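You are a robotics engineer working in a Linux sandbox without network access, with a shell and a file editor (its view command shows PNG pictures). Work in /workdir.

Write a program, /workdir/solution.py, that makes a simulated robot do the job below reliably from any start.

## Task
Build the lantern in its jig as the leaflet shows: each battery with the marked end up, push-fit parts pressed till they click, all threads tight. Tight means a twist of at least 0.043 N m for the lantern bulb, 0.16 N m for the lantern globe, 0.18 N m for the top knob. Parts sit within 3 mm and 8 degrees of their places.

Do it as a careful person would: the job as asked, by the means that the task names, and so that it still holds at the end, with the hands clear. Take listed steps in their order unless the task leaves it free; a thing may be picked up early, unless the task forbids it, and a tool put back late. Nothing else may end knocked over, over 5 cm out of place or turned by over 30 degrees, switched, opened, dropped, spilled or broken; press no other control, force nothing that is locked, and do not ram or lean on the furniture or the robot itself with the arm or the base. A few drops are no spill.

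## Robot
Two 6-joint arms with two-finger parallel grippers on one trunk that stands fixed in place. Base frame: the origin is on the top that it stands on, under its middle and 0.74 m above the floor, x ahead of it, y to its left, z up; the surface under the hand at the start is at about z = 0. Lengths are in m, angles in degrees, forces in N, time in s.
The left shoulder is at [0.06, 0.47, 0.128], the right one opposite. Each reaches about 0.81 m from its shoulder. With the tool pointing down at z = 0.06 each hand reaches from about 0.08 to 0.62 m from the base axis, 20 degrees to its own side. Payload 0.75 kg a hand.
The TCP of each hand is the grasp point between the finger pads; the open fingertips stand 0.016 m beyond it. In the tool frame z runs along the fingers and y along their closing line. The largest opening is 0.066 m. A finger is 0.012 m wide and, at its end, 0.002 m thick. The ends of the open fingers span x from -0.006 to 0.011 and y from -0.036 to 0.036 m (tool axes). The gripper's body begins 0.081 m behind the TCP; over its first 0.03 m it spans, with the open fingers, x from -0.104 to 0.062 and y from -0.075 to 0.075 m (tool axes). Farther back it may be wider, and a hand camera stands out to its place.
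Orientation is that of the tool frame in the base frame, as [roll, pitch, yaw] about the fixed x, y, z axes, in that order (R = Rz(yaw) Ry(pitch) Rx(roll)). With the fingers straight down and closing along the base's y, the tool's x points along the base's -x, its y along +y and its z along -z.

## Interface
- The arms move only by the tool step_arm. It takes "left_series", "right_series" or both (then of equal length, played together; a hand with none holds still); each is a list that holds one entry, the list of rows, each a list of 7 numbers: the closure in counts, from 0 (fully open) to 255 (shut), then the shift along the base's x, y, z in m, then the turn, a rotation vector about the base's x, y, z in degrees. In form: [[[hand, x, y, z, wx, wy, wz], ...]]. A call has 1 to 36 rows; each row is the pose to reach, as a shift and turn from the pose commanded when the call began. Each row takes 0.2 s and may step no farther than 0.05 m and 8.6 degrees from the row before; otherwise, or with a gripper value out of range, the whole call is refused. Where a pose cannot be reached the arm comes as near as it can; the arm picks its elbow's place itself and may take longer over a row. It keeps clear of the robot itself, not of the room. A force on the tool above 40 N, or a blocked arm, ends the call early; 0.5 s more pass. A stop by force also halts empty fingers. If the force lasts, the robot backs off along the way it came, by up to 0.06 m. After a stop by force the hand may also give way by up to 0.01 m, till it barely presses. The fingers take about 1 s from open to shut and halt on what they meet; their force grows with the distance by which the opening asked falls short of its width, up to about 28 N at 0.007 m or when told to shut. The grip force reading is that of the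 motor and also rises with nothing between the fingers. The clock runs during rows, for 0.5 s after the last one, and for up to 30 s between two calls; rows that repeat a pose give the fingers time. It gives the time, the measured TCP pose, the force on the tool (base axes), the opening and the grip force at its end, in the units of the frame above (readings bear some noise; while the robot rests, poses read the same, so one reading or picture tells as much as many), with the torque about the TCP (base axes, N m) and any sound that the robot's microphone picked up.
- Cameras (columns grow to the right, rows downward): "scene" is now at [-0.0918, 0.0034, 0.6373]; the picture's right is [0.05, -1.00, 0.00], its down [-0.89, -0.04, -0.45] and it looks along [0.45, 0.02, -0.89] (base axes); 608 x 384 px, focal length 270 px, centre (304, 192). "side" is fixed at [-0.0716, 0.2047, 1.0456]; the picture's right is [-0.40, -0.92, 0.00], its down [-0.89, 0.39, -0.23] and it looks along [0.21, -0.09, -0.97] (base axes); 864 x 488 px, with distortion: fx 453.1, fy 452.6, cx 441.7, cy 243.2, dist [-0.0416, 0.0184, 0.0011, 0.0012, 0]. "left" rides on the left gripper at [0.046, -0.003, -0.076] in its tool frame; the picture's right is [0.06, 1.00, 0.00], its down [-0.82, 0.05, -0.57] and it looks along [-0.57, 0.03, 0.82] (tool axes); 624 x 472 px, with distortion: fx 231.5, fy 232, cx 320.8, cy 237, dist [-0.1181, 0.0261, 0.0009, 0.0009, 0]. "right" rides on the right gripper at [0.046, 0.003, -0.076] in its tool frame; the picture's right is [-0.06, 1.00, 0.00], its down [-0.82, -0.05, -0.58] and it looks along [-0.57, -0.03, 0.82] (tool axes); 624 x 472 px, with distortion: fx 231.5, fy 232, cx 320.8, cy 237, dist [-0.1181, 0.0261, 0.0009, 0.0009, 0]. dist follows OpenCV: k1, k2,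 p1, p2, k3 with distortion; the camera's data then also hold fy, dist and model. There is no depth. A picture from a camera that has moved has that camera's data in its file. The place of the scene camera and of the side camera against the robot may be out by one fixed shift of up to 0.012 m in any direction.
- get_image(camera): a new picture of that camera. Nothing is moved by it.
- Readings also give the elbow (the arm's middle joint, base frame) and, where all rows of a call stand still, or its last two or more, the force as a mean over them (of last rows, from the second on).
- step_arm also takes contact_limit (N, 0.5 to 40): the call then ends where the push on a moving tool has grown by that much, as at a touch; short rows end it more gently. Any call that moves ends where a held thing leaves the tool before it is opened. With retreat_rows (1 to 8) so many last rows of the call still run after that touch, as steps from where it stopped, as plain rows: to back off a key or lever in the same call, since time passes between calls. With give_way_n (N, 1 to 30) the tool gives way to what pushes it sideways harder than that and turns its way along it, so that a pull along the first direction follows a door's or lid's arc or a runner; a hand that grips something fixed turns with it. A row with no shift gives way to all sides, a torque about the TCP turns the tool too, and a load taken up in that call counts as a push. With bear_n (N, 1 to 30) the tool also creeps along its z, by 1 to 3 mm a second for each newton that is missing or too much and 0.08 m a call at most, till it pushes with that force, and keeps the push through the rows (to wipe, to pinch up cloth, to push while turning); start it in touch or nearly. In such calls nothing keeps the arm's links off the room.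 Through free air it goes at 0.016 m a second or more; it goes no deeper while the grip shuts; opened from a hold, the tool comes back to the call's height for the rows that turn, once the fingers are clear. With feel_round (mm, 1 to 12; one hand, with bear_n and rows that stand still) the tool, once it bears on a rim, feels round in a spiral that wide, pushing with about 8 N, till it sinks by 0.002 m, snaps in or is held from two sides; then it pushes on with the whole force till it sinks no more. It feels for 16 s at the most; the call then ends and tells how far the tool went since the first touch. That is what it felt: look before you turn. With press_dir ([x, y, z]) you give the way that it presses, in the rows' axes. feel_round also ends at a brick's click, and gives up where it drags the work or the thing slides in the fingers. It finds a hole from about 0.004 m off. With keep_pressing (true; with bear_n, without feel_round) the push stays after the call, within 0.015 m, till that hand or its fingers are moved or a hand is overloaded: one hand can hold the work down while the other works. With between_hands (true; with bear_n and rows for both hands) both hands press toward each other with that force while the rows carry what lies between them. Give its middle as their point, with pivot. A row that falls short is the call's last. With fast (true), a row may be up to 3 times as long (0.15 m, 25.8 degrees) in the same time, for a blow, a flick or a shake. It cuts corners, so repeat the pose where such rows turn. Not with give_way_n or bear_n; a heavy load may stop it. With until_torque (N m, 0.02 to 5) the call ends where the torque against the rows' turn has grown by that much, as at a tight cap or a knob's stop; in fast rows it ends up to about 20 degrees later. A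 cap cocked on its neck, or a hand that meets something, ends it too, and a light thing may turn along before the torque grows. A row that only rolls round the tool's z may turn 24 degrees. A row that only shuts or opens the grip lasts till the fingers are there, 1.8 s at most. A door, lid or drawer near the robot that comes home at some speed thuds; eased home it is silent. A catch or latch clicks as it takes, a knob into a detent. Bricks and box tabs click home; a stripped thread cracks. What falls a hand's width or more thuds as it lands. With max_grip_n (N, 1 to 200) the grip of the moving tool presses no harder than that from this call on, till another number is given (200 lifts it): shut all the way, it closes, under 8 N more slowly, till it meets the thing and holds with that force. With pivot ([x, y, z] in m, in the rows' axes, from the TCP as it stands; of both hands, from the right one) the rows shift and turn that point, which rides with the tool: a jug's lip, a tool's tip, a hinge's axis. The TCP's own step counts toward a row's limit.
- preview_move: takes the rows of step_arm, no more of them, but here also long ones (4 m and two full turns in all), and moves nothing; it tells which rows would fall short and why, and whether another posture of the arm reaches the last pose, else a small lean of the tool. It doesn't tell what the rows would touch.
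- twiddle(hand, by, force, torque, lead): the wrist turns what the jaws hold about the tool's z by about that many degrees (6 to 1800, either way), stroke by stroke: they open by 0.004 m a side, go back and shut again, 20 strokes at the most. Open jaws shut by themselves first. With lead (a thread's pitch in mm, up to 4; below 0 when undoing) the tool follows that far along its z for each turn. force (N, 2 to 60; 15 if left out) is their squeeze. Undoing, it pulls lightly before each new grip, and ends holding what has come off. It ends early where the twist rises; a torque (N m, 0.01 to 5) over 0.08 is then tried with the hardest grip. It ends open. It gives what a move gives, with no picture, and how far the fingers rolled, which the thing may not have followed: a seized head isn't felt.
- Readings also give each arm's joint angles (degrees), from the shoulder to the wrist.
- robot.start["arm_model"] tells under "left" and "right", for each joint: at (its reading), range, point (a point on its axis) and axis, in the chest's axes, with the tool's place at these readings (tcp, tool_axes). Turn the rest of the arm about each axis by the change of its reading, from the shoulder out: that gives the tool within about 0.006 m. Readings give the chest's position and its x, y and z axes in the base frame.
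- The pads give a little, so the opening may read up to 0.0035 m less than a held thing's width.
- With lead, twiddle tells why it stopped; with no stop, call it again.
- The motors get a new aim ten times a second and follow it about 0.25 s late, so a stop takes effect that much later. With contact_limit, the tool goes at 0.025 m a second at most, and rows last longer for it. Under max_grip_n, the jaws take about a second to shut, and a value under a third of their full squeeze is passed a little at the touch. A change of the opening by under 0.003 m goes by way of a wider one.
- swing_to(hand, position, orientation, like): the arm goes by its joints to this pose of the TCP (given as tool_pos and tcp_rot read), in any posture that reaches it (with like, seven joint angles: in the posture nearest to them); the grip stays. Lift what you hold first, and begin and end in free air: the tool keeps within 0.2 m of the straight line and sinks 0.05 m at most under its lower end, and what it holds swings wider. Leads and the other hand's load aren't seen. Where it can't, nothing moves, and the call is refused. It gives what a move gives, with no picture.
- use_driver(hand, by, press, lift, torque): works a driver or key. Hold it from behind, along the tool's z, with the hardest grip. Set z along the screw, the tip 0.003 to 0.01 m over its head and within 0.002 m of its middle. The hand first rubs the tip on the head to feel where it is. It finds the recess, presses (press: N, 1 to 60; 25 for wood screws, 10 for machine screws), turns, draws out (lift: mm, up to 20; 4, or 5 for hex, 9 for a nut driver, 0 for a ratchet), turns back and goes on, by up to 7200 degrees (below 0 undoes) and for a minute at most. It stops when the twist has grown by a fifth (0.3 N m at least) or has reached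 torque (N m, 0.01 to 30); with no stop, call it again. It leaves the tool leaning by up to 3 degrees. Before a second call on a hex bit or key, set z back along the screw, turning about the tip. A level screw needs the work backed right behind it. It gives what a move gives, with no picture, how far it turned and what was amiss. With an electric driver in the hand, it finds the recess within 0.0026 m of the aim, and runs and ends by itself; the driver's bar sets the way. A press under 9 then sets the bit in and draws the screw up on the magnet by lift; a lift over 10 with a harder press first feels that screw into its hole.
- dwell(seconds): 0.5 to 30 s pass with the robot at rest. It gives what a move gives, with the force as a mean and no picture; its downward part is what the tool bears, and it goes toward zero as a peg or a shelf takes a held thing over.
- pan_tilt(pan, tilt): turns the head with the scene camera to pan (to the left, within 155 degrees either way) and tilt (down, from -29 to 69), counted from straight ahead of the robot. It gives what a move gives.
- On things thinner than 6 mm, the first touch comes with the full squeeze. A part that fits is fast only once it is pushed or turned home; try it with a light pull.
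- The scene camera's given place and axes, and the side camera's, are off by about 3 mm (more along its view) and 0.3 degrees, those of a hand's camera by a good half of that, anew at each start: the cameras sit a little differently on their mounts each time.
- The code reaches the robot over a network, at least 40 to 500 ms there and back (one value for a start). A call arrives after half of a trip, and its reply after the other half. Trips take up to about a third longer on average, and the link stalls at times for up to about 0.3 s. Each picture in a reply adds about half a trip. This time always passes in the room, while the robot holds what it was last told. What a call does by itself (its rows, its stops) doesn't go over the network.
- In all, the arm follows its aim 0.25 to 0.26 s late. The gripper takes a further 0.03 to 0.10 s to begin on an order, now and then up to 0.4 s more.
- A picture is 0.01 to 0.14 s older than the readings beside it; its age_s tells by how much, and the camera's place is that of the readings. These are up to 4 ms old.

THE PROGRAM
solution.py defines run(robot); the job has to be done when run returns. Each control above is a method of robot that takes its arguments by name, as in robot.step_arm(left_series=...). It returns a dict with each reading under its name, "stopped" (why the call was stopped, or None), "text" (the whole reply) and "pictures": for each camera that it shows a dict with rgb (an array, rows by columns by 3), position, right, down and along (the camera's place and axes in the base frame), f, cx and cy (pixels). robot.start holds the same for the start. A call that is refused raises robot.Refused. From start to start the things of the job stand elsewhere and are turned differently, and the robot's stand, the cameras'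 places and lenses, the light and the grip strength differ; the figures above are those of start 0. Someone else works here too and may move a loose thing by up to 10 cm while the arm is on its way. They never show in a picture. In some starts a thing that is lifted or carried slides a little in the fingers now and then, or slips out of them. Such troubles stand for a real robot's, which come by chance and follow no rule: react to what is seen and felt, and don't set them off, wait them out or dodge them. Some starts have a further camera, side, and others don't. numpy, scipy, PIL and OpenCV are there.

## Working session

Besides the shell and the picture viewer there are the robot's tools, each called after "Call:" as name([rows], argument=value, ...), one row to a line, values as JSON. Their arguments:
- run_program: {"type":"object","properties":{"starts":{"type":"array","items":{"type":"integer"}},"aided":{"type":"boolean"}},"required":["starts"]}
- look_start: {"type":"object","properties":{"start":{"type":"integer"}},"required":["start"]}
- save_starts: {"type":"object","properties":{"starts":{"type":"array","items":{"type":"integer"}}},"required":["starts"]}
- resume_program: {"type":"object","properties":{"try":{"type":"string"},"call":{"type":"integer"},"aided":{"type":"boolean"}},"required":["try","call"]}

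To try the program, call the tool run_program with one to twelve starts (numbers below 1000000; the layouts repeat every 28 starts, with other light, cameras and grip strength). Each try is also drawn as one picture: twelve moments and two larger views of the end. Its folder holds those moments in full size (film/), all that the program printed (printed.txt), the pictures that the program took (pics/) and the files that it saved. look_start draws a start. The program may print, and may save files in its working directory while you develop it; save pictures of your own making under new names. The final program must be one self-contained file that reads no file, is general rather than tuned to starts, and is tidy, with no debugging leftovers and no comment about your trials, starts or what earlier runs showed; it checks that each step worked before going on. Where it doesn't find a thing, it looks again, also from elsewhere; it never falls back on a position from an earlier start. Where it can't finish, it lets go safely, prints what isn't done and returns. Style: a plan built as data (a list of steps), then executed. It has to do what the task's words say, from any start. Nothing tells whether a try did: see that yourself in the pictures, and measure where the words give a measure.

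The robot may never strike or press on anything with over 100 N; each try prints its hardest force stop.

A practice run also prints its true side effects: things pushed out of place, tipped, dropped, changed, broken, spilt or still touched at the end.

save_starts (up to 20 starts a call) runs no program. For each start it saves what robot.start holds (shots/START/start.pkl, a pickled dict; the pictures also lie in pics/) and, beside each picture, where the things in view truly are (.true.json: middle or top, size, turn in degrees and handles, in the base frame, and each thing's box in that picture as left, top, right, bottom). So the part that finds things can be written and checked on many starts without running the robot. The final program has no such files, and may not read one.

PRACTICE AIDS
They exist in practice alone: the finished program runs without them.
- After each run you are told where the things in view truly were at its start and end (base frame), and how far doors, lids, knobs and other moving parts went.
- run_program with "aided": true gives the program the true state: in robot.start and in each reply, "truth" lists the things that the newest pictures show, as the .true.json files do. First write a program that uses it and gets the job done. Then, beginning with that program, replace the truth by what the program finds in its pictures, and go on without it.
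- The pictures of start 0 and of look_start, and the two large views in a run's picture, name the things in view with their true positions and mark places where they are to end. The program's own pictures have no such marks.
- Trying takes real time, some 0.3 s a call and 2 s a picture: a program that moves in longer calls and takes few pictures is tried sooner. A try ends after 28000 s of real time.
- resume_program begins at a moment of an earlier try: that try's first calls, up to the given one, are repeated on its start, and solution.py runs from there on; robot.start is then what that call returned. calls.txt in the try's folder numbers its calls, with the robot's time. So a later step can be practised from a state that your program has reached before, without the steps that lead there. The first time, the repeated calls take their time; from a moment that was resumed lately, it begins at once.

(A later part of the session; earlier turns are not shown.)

View /workdir/v/a.png

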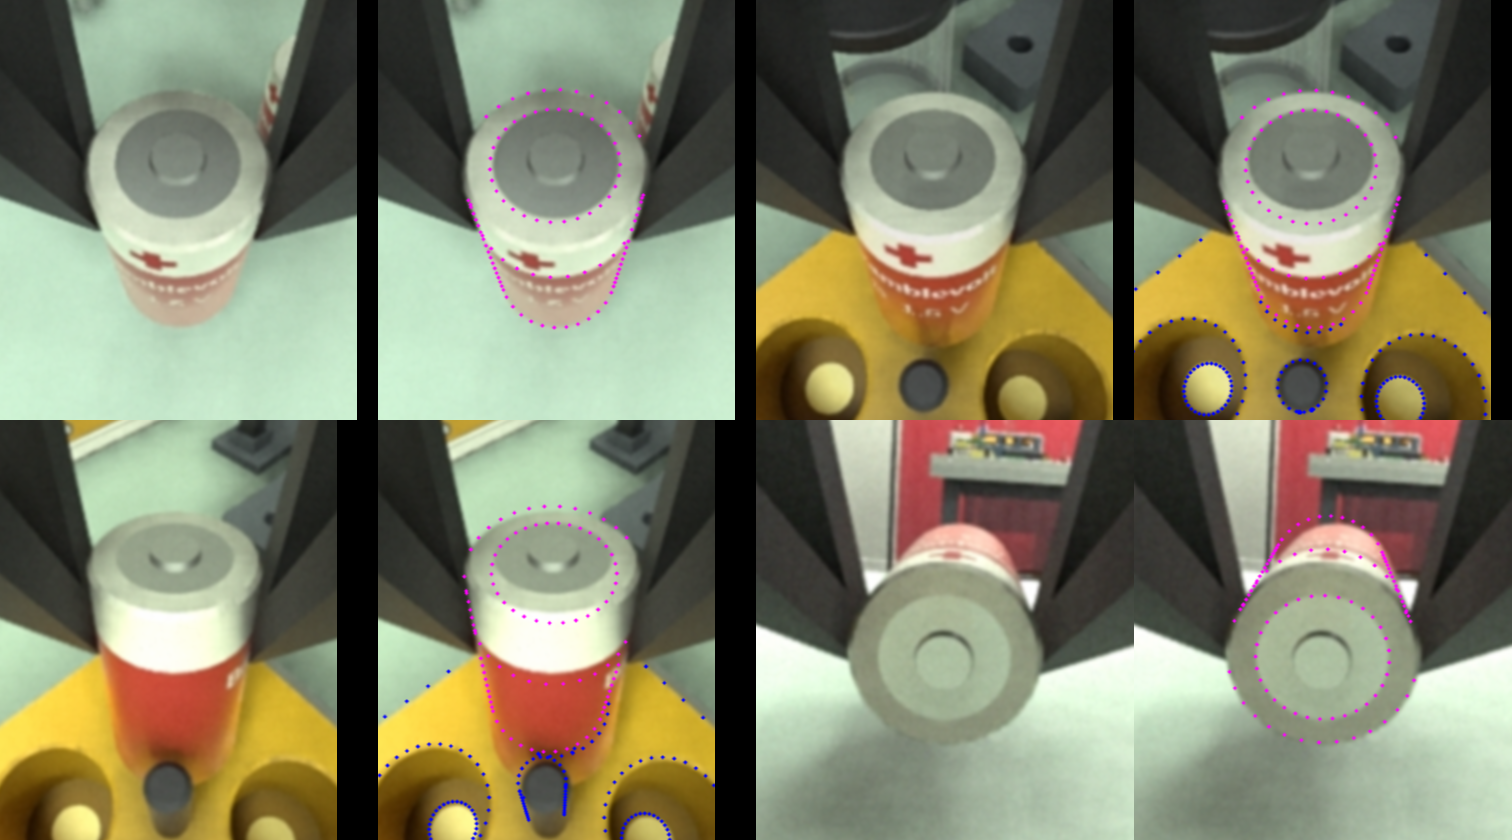

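```bash
cd /workdir; ls; wc -l src/*
```

```text
__pycache__
build.py
dev.py
e41.py
ed.py
g1.py
g2.py
g3.py
gb.py
geo0.py
hb.sh
id1.py
kin0.py
lg.sh
mk.sh
mock.py
mock2.py
off.py
ortho0.py
pics
pr.sh
pv.py
rp.py
runs
shots
smoke.py
solution.py
src
src_old
start0
sv.py
t.py
t10.py
t11.py
t12.py
t13.py
t14.py
t15.py
t16.py
t17.py
t18.py
t19.py
t2.py
t20.py
t21.py
t22.py
t23.py
t24.py
t25.py
t26.py
t27.py
t28.py
t29.py
t3.py
t30.py
t31.py
t32.py
t33.py
t34.py
t35.py
t36.py
t4.py
t5.py
t6.py
t7.py
t8.py
t9.py
t_route.py
v
vw.py
x
    85 src/a_geom.py
   233 src/b_solid.py
   125 src/c_parts.py
   142 src/d_view.py
   101 src/e_fit.py
   246 src/f_arm.py
    76 src/g_room.py
   225 src/h_cell.py
   139 src/i_find.py
   298 src/i_scout.py
   166 src/j_route.py
   204 src/k_leg.py
   100 src/l_screw.py
   216 src/m_fitter.py
    38 src/z_run.py
  2394 total
```

```bash
cd /workdir; cat src/f_arm.py src/k_leg.py
```

```text
# ---------------------------------------------------------------- the arms

UPPER, FORE, HAND, BEND = 0.30585, 0.3, 0.1998, 0.1959
JOINT_LOW = np.radians([-172, -100, 22, -170, 8, -171])
JOINT_HIGH = np.radians([172, 67, 172, 170, 118, 171])
FRICTION, FRICTION_PER_REACH = np.radians([0.13, 0.1, 0.46, 0.13, 0.19, 0.15]), np.radians([0, 2.25, 0, 0, 0, 0])
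FULL_OPENING = 0.066
DOWN = np.diag([-1.0, 1.0, -1.0])


class Trouble(Exception):
    """Something did not work out."""


class Short(Trouble):
    """A move fell short of its aim."""


class Slip(Trouble):
    """What the hand held has left its place in it."""


def insisting(move):
    """Lets a move that falls short begin anew, from where the arm has got to."""
    def repeated(*args, **options):
        for _ in range(2):
            with suppress(Short):
                return move(*args, **options)
        return move(*args, **options)
    return repeated


def tool_down(yaw=0.0, lean=0.0, roll=0.0):
    """Fingers down, the hand's camera looking toward yaw; lean swings the fingers that way too."""
    return about(Z, yaw) @ about(Y, -lean) @ about(X, roll) @ DOWN


def spin(axis, angles):
    out = np.zeros(np.shape(angles) + (3, 3))
    a, b = (axis + 1) % 3, (axis + 2) % 3
    out[..., axis, axis] = 1
    out[..., a, a] = out[..., b, b] = np.cos(angles)
    out[..., b, a], out[..., a, b] = np.sin(angles), -np.sin(angles)
    return out


class Linkage:
    """The geometry of one arm. Joint angles are in radians, without the dummy third joint."""

    def __init__(self, start, name):
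        model = start['arm_model'][name]
        self.shoulder = np.round(start['chest position'], 3) + model['point'][1]
        self.sense = np.sign(model['axis'][0][2])

    def chain(self, q):
        """Elbow, wrist, tool pose and forearm rotation, for one posture or an array of them."""
        waist = spin(2, self.sense * q[..., 0])
        elbow = self.shoulder + UPPER * (waist @ spin(1, q[..., 1] + BEND))[..., 2]
        fore = waist @ spin(1, q[..., 1] + q[..., 2]) @ spin(2, self.sense * q[..., 3])
        wrist = elbow + FORE * fore[..., 2]
        tool = np.zeros(q.shape[:-1] + (4, 4))
        tool[..., :3, :3] = fore @ spin(1, q[..., 4]) @ spin(2, self.sense * q[..., 5])
        tool[..., :3, 3], tool[..., 3, 3] = wrist + HAND * tool[..., :3, 2], 1
        return elbow, wrist, tool, fore

    def tool(self, q):
        return self.chain(q)[2]

    def joints(self, tool, near=None):
        """The posture for a tool pose, or None if it is too far away."""
        x, y, z = tool[:3, 3] - HAND * tool[:3, 2] - self.shoulder
        reach = np.linalg.norm([x, y, z])
        if not 0.1 < reach < UPPER + FORE - 1e-4:
            return None
        fold = np.arccos((reach ** 2 - UPPER ** 2 - FORE ** 2) / (2 * UPPER * FORE))
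        lift = np.arctan2(np.hypot(x, y), z) - np.arctan2(FORE * np.sin(fold), UPPER + FORE * np.cos(fold))
        waist = np.arctan2(y, x)
        rot = (spin(2, waist) @ spin(1, lift + fold)).T @ tool[:3, :3]
        q = np.array([waist, lift - BEND, fold + BEND, np.arctan2(rot[1, 2], rot[0, 2]),
                      np.arccos(np.clip(rot[2, 2], -1, 1)), np.arctan2(rot[2, 1], -rot[2, 0])])
        q[[0, 3, 5]] *= self.sense
        if near is not None:
            q[5] = near[5] + wrap(q[5] - near[5], 2 * np.pi)
        return q


class Arm:
    """One arm: its calibration, what it reads, and moves that make up for the joints' friction.

    error holds the six joint offsets, the wrist's sag and the step from the camera's given mount to its real one.
    """

    def __init__(self, robot, name):
        self.robot, self.name = robot, name
        self.link = Linkage(robot.start, name)
        self.error = np.r_[np.zeros(6), np.radians(0.3), np.zeros(6)]
        self.held, self.in_hand, self.closure, self.heard = None, None, 0, set()
        self.read(robot.start)
        self.mount = inverse(self.link.tool(self.q)) @ View(robot.start['pictures'][name]).where
        self.command, self.trust = self.q.copy(), 0.0
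        self.foot, self.wariness = Body([rod(94, 0, 73, 'black')], upright(*self.link.shoulder[:2])), 0.0

    def read(self, reply):
        rot = Rotation.from_euler('xyz', reply[self.name + '_tcp_rot'], degrees=True).as_matrix()
        angles = np.radians(np.delete(reply[self.name + '_joint angles'], 2))
        exact = self.link.joints(pose(reply[self.name + '_tool_pos'], rot), angles)
        self.q = angles if exact is None or np.abs(exact - angles).max() > 0.05 else exact
        self.width = reply[self.name + '_grip_width']
        self.force = np.array(reply.get(self.name + '_mean force', reply[self.name + '_ft_force']))
        self.twist = reply[self.name + '_moment'][2]
        self.heard |= {sound for sound in ('snap', 'pop') if re.search('heard:.*' + sound, reply['text'])}
        self.reply = reply

    def offsets(self, q, error):
        _, _, tool, fore = self.link.chain(q)
        _, pitch, roll = np.array([-tool[1, 2], tool[0, 2], 0]) @ fore * error[6]
        return error[:6] + (0, 0, 0, self.link.sense * roll, pitch, 0)

    def tool_at(self, q, error=None):
        return self.link.tool(q + self.offsets(q, self.error if error is None else error))

    def camera_at(self, q, error=None):
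        error = self.error if error is None else error
        return nudged(self.tool_at(q, error) @ self.mount, error[7:])

    @property
    def tool(self):
        return self.tool_at(self.q)

    def posture(self, tool, near=None, margin=0.0):
        """The joint readings at which the real tool has this pose, or None beyond the joints' range."""
        real = self.link.joints(tool, near)
        if real is None:
            return None
        q = real - self.offsets(real, self.error)
        low, high = JOINT_LOW + margin, JOINT_HIGH - margin
        if near is not None:
            low, high = np.minimum(low, near - 0.02), np.maximum(high, near + 0.02)
        return q if np.all((q > low) & (q < high)) else None

    def rows(self, commands, closure):
        origin = self.link.tool(self.command)
        return [[closure, *(t[:3, 3] - origin[:3, 3]), *np.degrees(turn_of(t[:3, :3] @ origin[:3, :3].T))]
                for t in self.link.tool(np.array(commands))]

    def friction(self, q):
        """By how much each joint's command has to lead for the joint to move."""
        return FRICTION + FRICTION_PER_REACH * np.linalg.norm((self.link.chain(q)[1] - self.link.shoulder)[:2])

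    def send(self, commands, **options):
        """Plays joint commands, one a row; a stop on the way is a trouble."""
        rows = [[float(v) for v in row] for row in self.rows(commands, self.closure)]
        try:
            self.read(self.robot.step_arm(**{self.name + '_series': [rows]}, **options))
        except self.robot.Refused as reason:
            raise Trouble(f'the {self.name} arm refused a move: {reason}')
        self.command = np.array(commands[-1])
        text, stopped = self.reply['text'], self.reply['stopped']
        if 'commanded pose is now' in text or 'out of reach' in text:
            self.forget_command()
            self.wariness += 3 * MM * ("robot's body" in text)
            if 'left the tool' in text:
                raise Slip(f'the {self.name} hand lost its hold')
            if 'bear_n' not in options:
                raise Trouble(f'the {self.name} arm was {stopped}') if stopped else Short(f'the {self.name} arm fell short')

    def forget_command(self):
        self.command, self.trust = self.q.copy(), 0.0

    def follow(self, postures, free=True):
        """Runs through postures on straight lines in joint space; in free air it learns from the miss."""
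        def lead(before, goal, at):
            return np.sign(goal - before) * (np.abs(goal - before) > np.radians(0.05)) * self.friction(at)

        start, commands = self.q, [self.command]
        aims = [goal + lead(before, goal, goal) for before, goal in zip([start] + list(postures), postures)]
        if free and np.abs(postures[0] - start).max() > 0.01:
            aims.insert(0, start + lead(start, postures[0], start))
        for aim in aims:
            tools = self.link.tool(np.linspace(commands[-1], aim, 11))
            steps = np.array([gap(a, b) for a, b in zip(tools, tools[1:])]) * 10
            size = max(np.linalg.norm(steps[:, :3], axis=1).max() / 0.046, np.linalg.norm(steps[:, 3:], axis=1).max() / 0.14)
            commands += list(np.linspace(commands[-1], aim, int(size) + 2)[1:])
        commands += [aims[-1]] * int(np.abs(commands[-1] - commands[-2]).max() > 0.04)
        for i in range(1, len(commands), 30):
            self.send(commands[i:i + 30])
        if free:
            self.trust *= np.exp(-np.abs(self.q - start).max() / 0.5)
            moved = np.abs(postures[-1] - ([start] + list(postures))[-2]) > np.radians(0.05)
            self.command = self.command - moved * (postures[-1] - self.q) / (1.2 + self.trust)
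            self.trust = min(self.trust + 1, 2.0)

    @insisting
    def straight(self, tool, free=True):
        """Moves the tool on a straight line."""
        start = self.tool
        way = gap(start, tool)
        count = int(max(np.linalg.norm(way[:3]) / 0.04, np.linalg.norm(way[3:]) / 0.14)) + 1
        postures = [self.posture(nudged(start, way * (i + 1) / count), self.q) for i in range(count)]
        if any(q is None for q in postures):
            raise Trouble(f'the {self.name} arm cannot reach there')
        self.follow(postures, free)

    def lift(self, height, free=True):
        """Raises the tool by so much, or as far as the arm reaches."""
        for share in (1, 0.8, 0.6, 0.4, 0.2):
            tool = shifted(self.tool, Z * height * share)
            if self.posture(tool, self.q) is not None:
                return self.straight(tool, free)

    def miss(self, tool, tip=(0, 0, 0)):
        """How far a point that rides with the tool is from where it would be at that pose (base axes)."""
        return apply(tool, tip) - apply(self.tool, tip)

    def settle(self, tool, tip=(0, 0, 0), across=0.7 * MM, height=1.0 * MM, degrees=0.7, tries=6):
        """Nudges the joints till the tip is at its place; tells whether it got there."""
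        for attempt in range(tries + 1):
            miss = self.miss(tool, tip)
            lean = np.degrees(np.linalg.norm(gap(self.tool, tool)[3:]))
            if np.linalg.norm(miss[:2]) < across and abs(miss[2]) < height and lean < degrees:
                return True
            if np.linalg.norm(self.force) > 26:
                self.forget_command()
                self.lift(10 * MM)
                raise Trouble(f'the {self.name} hand meets something')
            if attempt < tries:
                self.straight(tool)
        return False

    def aim_fingers(self, width):
        """Sets the opening that the next move asks for; a width of 0 squeezes."""
        self.closure = float(np.clip(255 * (1 - width / FULL_OPENING), 0, 255))

    def grip(self, width, **options):
        """Lets the joints rest and opens or shuts the fingers."""
        self.aim_fingers(width)
        self.send([self.q], **options)

    def holds(self, kind):
        return abs(self.width / MM + 1 - PARTS[kind].width) < 3.5

    def bear(self, newtons, **options):
        """Lets the robot's own control push straight down."""
        self.send([self.command] * 6, bear_n=newtons, press_dir=[0, 0, -1], **options)
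        self.forget_command()


# ---------------------------------------------------------------- carrying a part

# Where to try a seat, one after the other: along the fingers' closing line and across it (mm).
TRIES = (0, 0), (0, 0), (0, 1.5), (0, -1.5), (1.3, 0), (-1.3, 0), (0, 3), (0, -3)


class Leg:
    """One hand takes a thing from one place to the next. Heights are in mm above that place."""

    def __init__(self, scout, thing, grasp):
        self.scout, self.cell, self.thing, self.grasp = scout, scout.cell, thing, grasp
        self.arm, self.part = grasp.arm, PARTS[thing.kind]
        self.anchor, self.arrived, self.tried = None, False, []
        self.head_for(grasp.target, grasp.hold.in_hand)

    def head_for(self, place, in_hand):
        """Makes a place the goal, to be reached with the thing lying about so in the hand."""
        self.place, self.goal, self.planned = place, place.where, in_hand
        self.seat = inverse(place.host.where) @ place.where if place.host else None

    def above(self, tool, bodies):
        """By how much a tool pose has to be raised for the fingertips to pass over some bodies."""
        return max(map(top_of, bodies)) - apply(tool, TIP_CORNERS * (1, FULL_OPENING / MM / 2, 1))[:, 2].min()

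    def hover(self):
        """Brings the open hand over the thing and measures its place; tells whether it is still where it was."""
        arm, thing = self.arm, self.thing
        thing.where = expected = self.grasp.source.where
        tool = expected @ inverse(self.grasp.hold.in_hand)
        arm.aim_fingers(opening_for(thing.kind, 6))
        self.cell.travel(arm, arm.posture(shifted(tool, Z * (self.above(tool, [thing]) + 22 * MM))))
        return self.scout.check(thing, self.cell.look(arm)) and np.linalg.norm((thing.where - expected)[:3, 3]) < 6 * MM

    def pick(self):
        arm, thing, hold = self.arm, self.thing, self.grasp.hold.in_hand
        tool = thing.where @ inverse(hold)
        rise = self.above(tool, [thing])
        arm.settle(shifted(tool, Z * (rise + 5 * MM)), across=1 * MM, height=3 * MM)
        if rise > 18 * MM:
            arm.straight(shifted(tool, Z * 4 * MM))
        arm.settle(tool, across=1 * MM, height=0.8 * MM)
        arm.grip(0, max_grip_n=200)
        if not arm.holds(thing.kind):
            thing.misses += 1 + thing.elusive
            raise Trouble(f'the fingers closed to {arm.width / MM:.0f} mm on the {thing.kind}')
        thing.misses, thing.elusive = 0, False
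        self.anchor = inverse(arm.tool) @ thing.where
        self.anchor[1, 3] -= apply(self.anchor, Z * apply(inverse(hold), PAD)[2])[1]
        arm.held, arm.in_hand = thing, self.anchor
        arm.lift(max(35, self.grasp.source.clear + 12) * MM)
        self.measure_hold()

    def fetch(self):
        """Picks the thing up, unless it has moved; tells whether it did."""
        self.cell.park(self.cell.other(self.arm))
        if self.hover():
            self.pick()
        return bool(self.arm.held)

    def check_grip(self):
        if not self.arm.holds(self.thing.kind):
            raise Trouble(f'the {self.thing.kind} is no longer between the fingers')

    def measure_hold(self):
        """Finds how the thing lies in the hand, also if it has sunk or swung there; returns the view."""
        self.check_grip()
        arm, view = self.arm, self.cell.look(self.arm)
        solids, others, expected = self.thing.solids, self.cell.obstacles(), arm.tool @ self.anchor

        def fitted(where, cov, **options):
            prior = carried(cov, inverse(arm.tool @ pose(PAD)) @ where)
            return Fit(Body(solids, where), [view.exact()], prior, others, **options)

        firm, loose = spread((1.5, 1, 1), 1.5), spread((6, 1, 6), (2, 10, 2))
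        fit = unmoved = fitted(expected, firm)
        if fit.agreement < 0.85:
            sunk = [fitted(shifted(expected, -Z * depth * MM), firm) for depth in (4, 8, 12)]
            fit = best_fit([fit] + sunk)
        if fit.agreement < 0.5:
            starts = expected, swung_to_match(view, Body(solids, expected), 35, others)
            fit = best_fit([fit] + [fitted(expected, loose, start=start, reaches=(14, 9, 6, 4, 2.5, 2)) for start in starts])
        if fit.count > 15 and fit.agreement < 0.25:
            raise Trouble(f'the {self.thing.kind} does not lie in the hand as it should')
        arm.in_hand = inverse(arm.tool) @ fit.where
        if fit is not unmoved:
            self.anchor = arm.in_hand
        return view

    @property
    def foot(self):
        """The point of the part's axis that arrives first."""
        return Z * self.part.top * MM * (1 - np.round(self.goal[2, 2])) / 2

    def tool_for(self, height):
        now = self.arm.in_hand
        if self.part.period:
            return shifted(self.goal, Z * height * MM) @ inverse(now)
        rot = self.goal[:3, :3] @ self.planned[:3, :3].T
        rot = swing(rot @ now[:3, 2], self.goal[:3, 2]) @ rot
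        return pose(self.goal[:3, 3] + Z * height * MM - rot @ now[:3, 3], rot)

    def height(self):
        return (apply(self.arm.tool @ self.arm.in_hand, self.foot) - apply(self.goal, self.foot))[2] / MM

    def settle(self, level, **tolerances):
        self.check_grip()
        return self.arm.settle(self.tool_for(level), apply(self.arm.in_hand, self.foot), **tolerances)

    def carry(self):
        """Brings the thing to just above where it begins to slide in."""
        place = self.place
        self.cell.travel(self.arm, self.arm.posture(self.tool_for(place.clear + 18)))
        if place.clear > place.entry + 15:
            self.measure_hold()
        if place.entry:
            self.settle(place.clear + 8, across=1.5 * MM, height=3 * MM)
        if place.clear > place.entry + 5:
            self.arm.straight(self.tool_for(place.entry + 8))

    def align(self, aside):
        """Measures the thing against its place, in one picture, and sets it over it, or so many mm aside."""
        view, host = self.measure_hold(), self.place.host
        if host:
            view.hands.append(Body(self.thing.solids, self.arm.tool @ self.arm.in_hand))
            self.goal = self.scout.track(host, view) @ self.seat
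        self.goal = shifted(self.goal, about(Z, heading(self.arm.tool[:3, 1])) @ np.r_[aside, 0] * MM)
        lowest = self.arm.posture(self.tool_for(0), self.arm.q)
        if lowest is None or self.cell.room(self.arm, [lowest], spare=[self.thing], grasping=True)[0] < -2 * MM:
            raise Trouble(f'the {self.thing.kind} cannot be set down as it lies in the hand')
        self.settle(self.place.entry + 3, across=(0.8 if self.place.entry else 2) * MM, height=1.5 * MM)

    def lower(self, end, snaps, leeway):
        """Lowers the thing till it snaps in, or rests at that height or a little higher; tells whether it did."""
        arm = self.arm
        arm.heard.discard('snap')
        aim = height = self.height()
        while not ('snap' in arm.heard if snaps else height < end + 1.5 and aim < end - 1):
            lag = height - aim
            if lag > (7.5 if snaps else 6) or np.linalg.norm(arm.force) > 27 or height < end - (7 if snaps else 4):
                if snaps and -7 < height < self.place.entry - 3:
                    arm.bear(12)
                return 'snap' in arm.heard if snaps else height < end + leeway
            stride = 15 if height < self.place.entry - 2 and lag < 2.5 else 5 if lag < 1.5 else 2.5
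            aim = max(aim - stride, min(aim - 2.5, end + 2))
            arm.straight(self.tool_for(aim), free=False)
            height = self.height()
        return True

    def release(self, bodies):
        """Opens the fingers and lifts them clear of the thing and of these bodies."""
        arm, thing = self.arm, self.thing
        arm.held = None
        arm.grip(opening_for(thing.kind, 2.5 if self.place.entry else 5))
        arm.lift(max(self.above(arm.tool, [thing] + bodies) + 15 * MM, 0), free=False)

    def insert(self, end=0.0, snaps=False, leeway=3.5):
        """Takes the thing to its place; where it sticks, it is lifted, measured anew and tried a little aside."""
        self.tried.append(self.goal[:3, 3])
        self.carry()
        for aside in TRIES if self.place.host else TRIES[:1]:
            self.align(aside)
            if self.lower(end, snaps, leeway):
                return
            self.arm.straight(self.tool_for(self.place.entry + 8))
        raise Trouble(f'the {self.thing.kind} meets something on its way down')

    def set_down(self):
        """Leaves the thing at a place on the table or in a holder."""
        self.insert(leeway=8)
        self.thing.where = self.goal
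        self.release([])
        self.scout.check(self.thing, self.cell.look(self.arm))

    def withdraw(self):
        """Lifts the thing out of the place that it is in."""
        at = self.arm.tool @ self.arm.in_hand
        for place in (self.place, self.grasp.source):
            offset = (at - place.where)[:3, 3] / MM
            if np.linalg.norm(offset[:2]) < 30 and offset[2] < place.clear + 8:
                return self.arm.lift((place.clear + 12 - offset[2]) * MM)

    def put_back(self):
        """Leaves the thing where it was taken from, or else at a stop; tells whether there was a place for it."""
        router = Router(self.cell, self.thing)
        self.withdraw()
        for places in ([self.grasp.source.posed(self.thing.where)], router.stops()):
            untried = [place for place in places if all(np.linalg.norm(place.where[:3, 3] - at) > 0.01 for at in self.tried)]
            place = router.refuge(self.arm, untried)
            if place:
                self.head_for(place, self.arm.in_hand)
                self.set_down()
                return True
        return False

    def lower_to_table(self):
        """Brings the thing, however it lies in the hand, to just above a free spot."""
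        arm, spots = self.arm, [np.r_[spot, 0.18] for spot in Router(self.cell, self.thing).free_spots()]
        self.withdraw()
        if not self.cell.reach_any(arm, [pose(spot, tool_down(heading(spot - arm.link.shoulder))) for spot in spots]):
            raise Trouble(f'there is no free spot for the {self.thing.kind}')
        centres, radii = self.cell.balls(arm, arm.q)
        arm.straight(shifted(arm.tool, -Z * (centres[0, :, 2] - radii).min()))
```

```bash
cd /workdir; cat src/l_screw.py src/m_fitter.py src/z_run.py src/e_fit.py
```

```text
# ---------------------------------------------------------------- threads

class Screwing:
    """Turns a part down its thread by strokes of the wrist, till the twist shows that it is tight."""

    def __init__(self, cell, arm, thing, seat):
        self.cell, self.arm, self.thing, self.seat = cell, arm, thing, seat
        self.part, self.thread = PARTS[thing.kind], THREADS[thing.kind]
        self.turned, self.idle, self.rises, self.tight = 0.0, [0.045], 0, False

    def stroke_left(self):
        return 166 - self.arm.link.sense * np.degrees(self.arm.command[5])

    def roll(self, degrees):
        """Turns the wrist alone; returns the twist beyond that of running free."""
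        arm, count = self.arm, int(abs(degrees) / 20) + 1
        step = np.eye(6)[5] * arm.link.sense * np.radians(degrees) / count
        arm.send([arm.command + step * (i + 1) for i in range(count)])
        return arm.twist - min(np.median(self.idle), 0.07)

    def height(self, further=0.0):
        """How far above its seat the part is, or will be after some more degrees."""
        return self.thread.mouth * max(1 - (self.turned + further) / self.thread.degrees, 0) * MM

    def tool(self, height):
        rot = self.arm.tool[:3, :3]
        return pose(self.seat[:3, 3] + Z * (height + (self.part.tips + 16) * MM), swing(rot[:, 2], -Z) @ rot)

    def begin(self):
        """The first stroke, with the hold that brought the part, if that is true to the axis."""
        arm, degrees = self.arm, min(self.stroke_left(), 270)
        if np.linalg.norm(arm.in_hand[:2, 3]) < 3 * MM and angle_between(arm.in_hand[:3, 2], -Z) < 4:
            arm.straight(shifted(arm.tool, Z * (self.height(degrees) - self.height() - 2.5 * MM)), free=False)
            self.roll(degrees)
            self.turned += degrees

    def regrip(self):
        """Lets go, turns the wrist back, and takes hold on the thread's axis."""
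        arm, thing = self.arm, self.thing
        thing.where = shifted(self.seat, Z * self.height())
        arm.grip(opening_for(thing.kind, 8), max_grip_n=200)
        if np.linalg.norm(arm.miss(self.tool(self.height()))) > 0.01:
            rise = (self.part.top - self.part.tips + 12) * MM
            place = self.tool(self.height() + rise)[:3, 3]
            self.cell.travel(arm, arm.posture(pose(place, tool_down(heading(place - arm.link.shoulder)))))
            arm.settle(self.tool(self.height() + rise - 8 * MM))
        arm.settle(self.tool(self.height() + 0.5 * MM), across=2 * MM, height=4 * MM, degrees=2)
        self.roll(self.stroke_left() - 330)
        arm.settle(self.tool(self.height() + 0.5 * MM), across=0.6 * MM)

    def squeeze(self, newtons, degrees):
        """Shuts the fingers and bears on the part for a turn by so many degrees."""
        arm = self.arm
        arm.grip(0, max_grip_n=newtons)
        if not arm.holds(self.thing.kind):
            raise Trouble(f'the fingers closed to {arm.width / MM:.0f} mm on the {self.thing.kind}')
        if degrees:
            arm.straight(shifted(arm.tool, Z * (self.height(degrees) - self.height() - 0.5 * MM)), free=False)

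    def run_down(self):
        """Turns the part with a light grip till the twist rises or the fingers slide round it; tells whether they did."""
        while self.turned < 1.5 * self.thread.degrees + 720:
            self.regrip()
            self.squeeze(self.thread.squeeze, 330)
            for _ in range(3):
                self.turned += 110
                try:
                    twist = self.roll(self.stroke_left() if self.stroke_left() < 115 else 110)
                except Slip:
                    self.regrip()
                    return True
                if twist > 0.05:
                    return True
                self.idle.append(self.arm.twist)
        return False

    def pull_tight(self):
        """Turns on in small steps with the hardest grip; tells whether the part got tight."""
        twists = []
        if self.stroke_left() < 90:
            self.regrip()
        self.squeeze(200, 0)
        with suppress(Slip):
            while self.stroke_left() > 4 and (len(twists) < 8 or max(twists[-8:]) > 0.05):
                twists.append(self.roll(4))
                if twists[-1] > 1.25 * self.thread.torque + 0.04:
                    return True
        return sum(twist > self.thread.torque + 0.02 for twist in twists) >= 3

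    def finish(self):
        """Tells whether the part got tight; if not, its thread has not taken and it rests on the mouth."""
        while not self.tight and self.run_down():
            self.tight, self.rises = self.pull_tight(), self.rises + 1
        self.arm.grip(opening_for(self.thing.kind, 8), max_grip_n=200)
        if self.rises > 3 and not self.tight:
            raise Trouble('it resists, but the fingers cannot pull it tight')
        self.thing.where = shifted(self.seat, Z * self.thread.mouth * MM * (not self.tight))
        return self.tight


# ---------------------------------------------------------------- carrying out the steps

# seat: the part's place from the base's foot (mm); over: whether it goes in upside down;
# entry, clear: see Place; drop: how far it falls in by itself; snaps: whether it clicks home;
# bulky: whether the lantern grows so much by it that parts behind it have to be moved out first.
Step = namedtuple('Step', 'kind seat entry clear over drop snaps bulky', defaults=(0, False, 0, False, False))
PRESS_POINTS = {'cover': (43, 0, 54.4), 'bar': (0, 0, 103.5), 'handle': (0, 0, 75.5)}


class Fitter:
    """Fits one part after the other, and puts right what goes wrong on the way."""

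    def __init__(self, scout):
        self.scout, self.cell, self.leg, self.screwing = scout, scout.cell, None, None

    def seat(self, step, raised=0.0):
        return self.cell.base.where @ pose((np.array(step.seat) + Z * raised) * MM, OVER if step.over else None)

    def way_out(self, steps):
        """A leg that moves out a part which the lantern would hem in by the time its step is due, or None."""
        future = copy(self.cell)
        future.things = list(self.cell.things)
        for step in steps:
            routers = [Router(future, thing) for thing in self.loose(step) if thing in future.things]
            if routers:
                later = min(routers, key=Router.effort)
                now = Router(self.cell, later.thing)
                if later.effort() > 2 and later.effort() > now.effort() + 1:
                    for stop in sorted(now.stops(), key=lambda stop: stop.cost):
                        grasp = later.effort(stop) < 1.5 and now.first_grasp(stop)
                        if grasp:
                            return Leg(self.scout, later.thing, grasp)
                future.things.remove(later.thing)
            future.things.append(Thing(step.kind, self.seat(step)))
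        return None

    def make_room(self, steps):
        """Moves out the parts that would be hard to reach behind the lantern as it grows in these steps."""
        for _ in range(8):
            try:
                self.leg = self.way_out(steps)
                if not self.leg:
                    return
                if self.leg.fetch():
                    self.leg.set_down()
            except Trouble as trouble:
                print(f'making room: {trouble}')
                self.recover()

    def carry_out(self, step):
        self.leg, searches = None, 0
        for arm in self.cell.arms:
            arm.wariness = 0.0
        for _ in range(18):
            try:
                if self.leg and self.leg.arrived:
                    if self.finish(step):
                        return self.mend_snaps()
                elif (searches or not self.leg or self.leg.thing not in self.scout.missing) and self.choose(step):
                    self.bring(step)
                elif searches < 3:
                    searches += 1
                    self.seek(step, rounds=4 * searches)
                else:
                    break
            except Trouble as trouble:
                print(f'{step.kind}: {trouble}')
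                self.recover()
        raise Trouble(f"the {step.kind} {'could not be fitted' if self.loose(step) else 'is nowhere to be seen'}")

    def loose(self, step):
        return [thing for thing in self.cell.all(step.kind) if not thing.fitted]

    def choose(self, step):
        """Plans the next leg, for the part that is best taken; tells whether there is one."""
        upright_hold = step.kind in THREADS or step.drop
        goal = Place(self.seat(step, step.drop), step.entry, step.clear, self.cell.base, [0] if upright_hold else LEANS)
        last, legs = self.leg and self.leg.thing, []
        for thing in sorted(self.loose(step), key=lambda thing: thing is not last):
            grasp = Router(self.cell, thing).first_grasp(goal)
            if grasp:
                legs.append(Leg(self.scout, thing, grasp))
                if thing is last:
                    break
        self.leg = min(legs, key=lambda leg: leg.grasp.cost, default=self.leg)
        return bool(legs)

    def bring(self, step):
        """Takes the part one leg further: to a stop on its way, or into its seat."""
        leg, thread = self.leg, THREADS.get(step.kind)
        if not leg.fetch():
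            return
        if not leg.grasp.last:
            return leg.set_down()
        leg.insert(thread.mouth if thread else 0, step.snaps)
        leg.thing.where = self.cell.base.where @ shifted(leg.seat, -Z * step.drop * MM)
        leg.arm.held, leg.arrived = None, True
        if thread:
            self.screwing = Screwing(self.cell, leg.arm, leg.thing, leg.goal)
            self.screwing.begin()

    def finish(self, step):
        """Tightens a part that has arrived, and lets go; tells whether its twist, its click or a look shows it fitted."""
        leg = self.leg
        tight = step.kind in THREADS and self.screwing.finish()
        leg.release(self.cell.lantern())
        leg.thing.fitted = leg.arrived = tight if step.kind in THREADS else step.snaps or self.confirm()
        return leg.thing.fitted

    def confirm(self):
        """Looks whether the part sits in its seat, and else whether it is somewhere on the table."""
        cell, thing = self.cell, self.leg.thing
        seat, views = inverse(cell.base.where) @ thing.where, [cell.look(self.leg.arm)]
        for attempt in range(3):
            if attempt:
                self.scout.looks += 1
                views += filter(None, [self.scout.look_at(thing.ball[0])])
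            seen = Body(thing.solids, self.scout.track(cell.base, views[-1]) @ seat)
            thing.where, prior = cell.base.where @ seat, level_spread(seen.where, (1.5, 1.5, 4), 3)
            fit = Fit(seen, [views[-1].exact()], prior, cell.obstacles(thing), reaches=(9, 6, 4, 2.5, 2))
            if fit.count >= 12 and fit.agreement > 0.45 and np.linalg.norm(fit.step[:3] / MM / (3.5, 3.5, 5)) < 1:
                return True
        self.scout.find_again([thing], thing.ball[0], views, rounds=3)
        if thing not in self.scout.missing:
            return False
        print(f'{thing.kind}: let go in its seat and not seen anywhere else')
        self.scout.restore(thing)
        return True

    def seek(self, step, rounds):
        """Looks for the step's part all over the table, and for one that was lost on its way also in its seat."""
        scout, leg = self.scout, self.leg
        lost = [thing for thing in scout.missing if step.kind in [t.kind for t in with_contents(thing)]]
        wanted = lost or self.loose(step)
        if leg and leg.thing in lost and leg.grasp.last:
            raised = THREADS[step.kind].mouth if step.kind in THREADS else 2 * step.snaps
            lost_at, leg.thing.where = leg.thing.where, self.seat(step, raised)
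            view = scout.look_at(leg.thing.where[:3, 3])
            if view and scout.sighted([leg.thing], view, reaches=[0]):
                leg.thing.where, leg.arrived = self.seat(step, raised), not raised
                return scout.restore(leg.thing)
            leg.thing.where = lost_at
        if rounds > 4:
            scout.mistakes.clear()
        if wanted:
            scout.find_again(wanted, wanted[0].ball[0], rounds=rounds)

    def recover(self):
        """After a trouble: a part still in the hand is put back, one that has left it is sought."""
        leg = self.leg
        if not leg:
            return
        arm, thing, carried_off = leg.arm, leg.thing, bool(leg.arm.held)
        for attempt in range(5):
            try:
                arm.forget_command()
                if arm.held:
                    arm.grip(0)
                if arm.held and arm.holds(thing.kind):
                    thing.failures[arm, leg.grasp.number] += 1
                    if attempt < 3 and leg.put_back():
                        return
                    leg.lower_to_table()
                arm.held = None
                arm.grip(max(arm.width, opening_for(thing.kind, 3) * (arm.width > 5 * MM)), max_grip_n=200)
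                self.cell.rise(arm, ANY_PART)
                if thing.misses > 1:
                    self.scout.mistakes.append((thing.kind, thing.ball[0]))
                elif not carried_off:
                    thing.failures[arm, leg.grasp.number] += 0.5
                    return
                thing.where, thing.elusive, thing.misses = arm.tool @ leg.grasp.hold.in_hand, False, 0
                lost = [other for other in self.scout.missing if other.kind in PARTS and other is not thing]
                return self.scout.find_again([thing] + lost, thing.ball[0], rounds=4)
            except Trouble as trouble:
                print(f'{thing.kind}: {trouble}')
        if arm.held:
            raise Trouble(f'the {thing.kind} cannot be put down')

    def mend_snaps(self):
        """If something was heard to pop out, the push-fit parts are pressed home again."""
        if any('pop' in arm.heard for arm in self.cell.arms):
            for thing in reversed(self.cell.lantern()):
                if thing.kind in PRESS_POINTS:
                    self.press(apply(thing.where, np.array(PRESS_POINTS[thing.kind]) * MM))
            for arm in self.cell.arms:
                arm.heard.clear()

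    def press(self, point):
        """Presses on a point with the shut fingertips, if a hand gets there."""
        cell = self.cell
        for arm, yaw in product(cell.arms, (0, 45, -45, 90, -90)):
            rot = tool_down(heading(point - arm.link.shoulder) + yaw)
            tool = pose(point - rot @ np.array([3, 0, 16.3]) * MM, rot)
            low, high = (arm.posture(shifted(tool, Z * up), margin=0.05) for up in (0.004, 0.035))
            if low is not None and high is not None and cell.room(arm, [low], 0.002, grasping=True)[0] > 1 * MM:
                cell.park(cell.other(arm))
                arm.grip(0.002)
                cell.travel(arm, high)
                arm.settle(shifted(tool, Z * 4 * MM), across=1 * MM)
                arm.straight(shifted(tool, -Z * 1 * MM), free=False)
                arm.bear(14)
                arm.lift(0.035, free=False)
                return

    def stand_clear(self):
        """Takes both hands away from the work, empty."""
        for arm in self.cell.arms:
            try:
                if arm.held:
                    self.recover()
                self.cell.park(arm)
            except Trouble as trouble:
                print(trouble)


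# ---------------------------------------------------------------- the job

PLAN = [
    Step('battery', (-23, 23, 9.9), entry=36),
    Step('battery', (23, -23, 9.9), entry=36),
    Step('battery', (23, 23, 71.3), entry=36, over=True),
    Step('battery', (-23, -23, 71.3), entry=36, over=True),
    Step('disc', (0, 0, 70.8), entry=11.5),
    Step('cover', (0, 0, 38.5), entry=9, clear=50, snaps=True, bulky=True),
    Step('cone', (0, 0, 92.9), entry=29, drop=6),
    Step('button', (-43.3, 0, 92.9), entry=9, clear=15),
    Step('bulb', (0, 0, 117), entry=11),
    Step('tube', (0, 0, 119.7), entry=8, clear=36),
    Step('gasket', (0, 0, 92.9), entry=14.5, clear=78),
    Step('globe', (0, 0, 100.5), entry=8, clear=70, bulky=True),
    *[Step('bar', (x, y, 92.9), entry=9.6, snaps=True) for x, y in POSTS],
    Step('hood', (0, 0, 189), entry=36),
    Step('washer', (0, 0, 207), entry=18),
    Step('knob', (0, 0, 215), entry=10),
    Step('handle', (0, 0, 195), entry=9, clear=40, snaps=True)]
ON_THE_TABLE = ['rack', 'stand', 'leaflet'] + [step.kind for step in PLAN if step.kind not in ('bar', 'handle')]


def run(robot):
    fitter, to_do = Fitter(Scout(Cell(robot))), list(PLAN)
    try:
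        fitter.scout.begin(ON_THE_TABLE)
        while to_do:
            if to_do[0].bulky:
                fitter.make_room(to_do)
            fitter.carry_out(to_do[0])
            to_do.pop(0)
    except Trouble as trouble:
        print(f'Stopped: {trouble}.')
    fitter.stand_clear()
    print('Not fitted: ' + ', '.join(step.kind for step in to_do) if to_do else 'The lantern is built.')

# ---------------------------------------------------------------- fitting shapes to pictures

def spread(mm, degrees):
    """A covariance of a pose from its standard deviations (one or three numbers each)."""
    return np.diag(np.r_[np.ones(3) * mm * MM, np.radians(np.ones(3) * degrees)] ** 2)


def level_spread(where, mm, degrees):
    """The same for a body at a pose, with the deviations given along and about the base's axes."""
    return carried(spread(mm, degrees), pose(rot=where[:3, :3]))


def carried(cov, rel):
    """A pose covariance seen from a frame that lies at rel in the original one."""
    rot, lever = rel[:3, :3].T, np.cross(rel[:3, 3], np.eye(3))
    move = np.block([[rot, rot @ lever], [np.zeros((3, 3)), rot]])
    return move @ cov @ move.T


class Sighting:
    """The edges of a body as found in one view."""

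    def __init__(self, view, body, others, reach):
        self.view, self.reach = view, reach
        self.edges = Edges(view, body, others)
        self.count = len(self.edges)
        if self.count:
            offset, self.clear = self.edges.search(reach)
            self.found = self.edges.pixels + offset[:, None] * self.edges.normals

    def misses(self, where):
        return ((self.view.project(apply(where, self.edges.points)) - self.found) * self.edges.normals).sum(axis=1)

    def equations(self, where):
        """Normal equations of the robust fit, for a step in the body's own axes."""
        if not self.count:
            return np.zeros((6, 6)), np.zeros(6)
        miss = self.misses(where)
        slopes = np.array([(self.misses(nudged(where, 1e-6 * step)) - miss) / 1e-6 for step in np.eye(6)])
        weight = self.clear * self.edges.trust / (1 + (miss / (0.25 * self.reach)) ** 2) / 0.6 ** 2
        return (slopes * weight) @ slopes.T, slopes @ (weight * miss)

    def agreement(self, where):
        """The share of the visible outline that the picture confirms."""
        if not self.count:
            return 0.0
        return float(np.average(self.clear * (np.abs(self.misses(where)) < 1.0), weights=self.edges.trust))


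class Fit:
    """The pose of a body from one or more views, starting at body.where with covariance prior.

    Each view may be off by its own doubt; others are bodies that may hide this one.
    """

    def __init__(self, body, views, prior, others=(), start=None, reaches=(6, 4, 2.5, 2)):
        count = len(views) + 1
        steps = np.zeros((count, 6))
        steps[0] = 0 if start is None else gap(body.where, start)
        stiffness = np.zeros((6 * count, 6 * count))
        stiffness[:6, :6] = np.linalg.inv(prior)
        for i, view in enumerate(views, 1):
            doubt = carried(view.doubt, inverse(view.where) @ body.where) + spread(0.05, 0.05)
            stiffness[6 * i:6 * i + 6, 6 * i:6 * i + 6] = np.linalg.inv(doubt)
        for reach in reaches:
            self.sightings = [Sighting(view, Body(body.solids, nudged(body.where, steps[0] + steps[i])), others, reach)
                              for i, view in enumerate(views, 1)]
            for _ in range(3):
                lhs, rhs = stiffness.copy(), stiffness @ steps.ravel()
                for i, sighting in enumerate(self.sightings, 1):
                    h, g = sighting.equations(nudged(body.where, steps[0] + steps[i]))
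                    both = np.r_[0:6, 6 * i:6 * i + 6]
                    lhs[np.ix_(both, both)] += np.tile(h, (2, 2))
                    rhs[both] += np.tile(g, 2)
                steps -= np.linalg.solve(lhs, rhs).reshape(count, 6)
        self.step = steps[0]
        self.where = nudged(body.where, steps[0])
        self.cov = np.linalg.inv(lhs)[:6, :6]
        self.seen_at = [nudged(body.where, steps[0] + own) for own in steps[1:]]
        self.agreements = [s.agreement(w) for s, w in zip(self.sightings, self.seen_at)]
        self.count = sum(s.count for s in self.sightings)
        self.support = sum(a * s.count for a, s in zip(self.agreements, self.sightings))
        self.agreement = self.support / max(self.count, 1)


def best_fit(fits):
    """The first of some fits, unless a later one leaves far less unexplained."""
    first = fits[0]
    better = [fit for fit in fits if fit.support > first.support and 1 - fit.agreement < min(0.6 * (1 - first.agreement), 0.5)]
    return max(better, key=lambda fit: fit.agreement, default=first)


def swung_to_match(view, body, reach, others=()):
    """The body's pose, swung about the camera by up to so many pixels to where its outline fits best."""
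    edges = Edges(view, body, others)
    if len(edges) < 8:
        return body.where
    pixel = view.project(apply(body.where, edges.points.mean(axis=0)))
    rot = swing(view.rays(pixel), view.rays(pixel + edges.best_shift(reach)))
    return pose(view.eye, rot) @ pose(-view.eye) @ body.where
```

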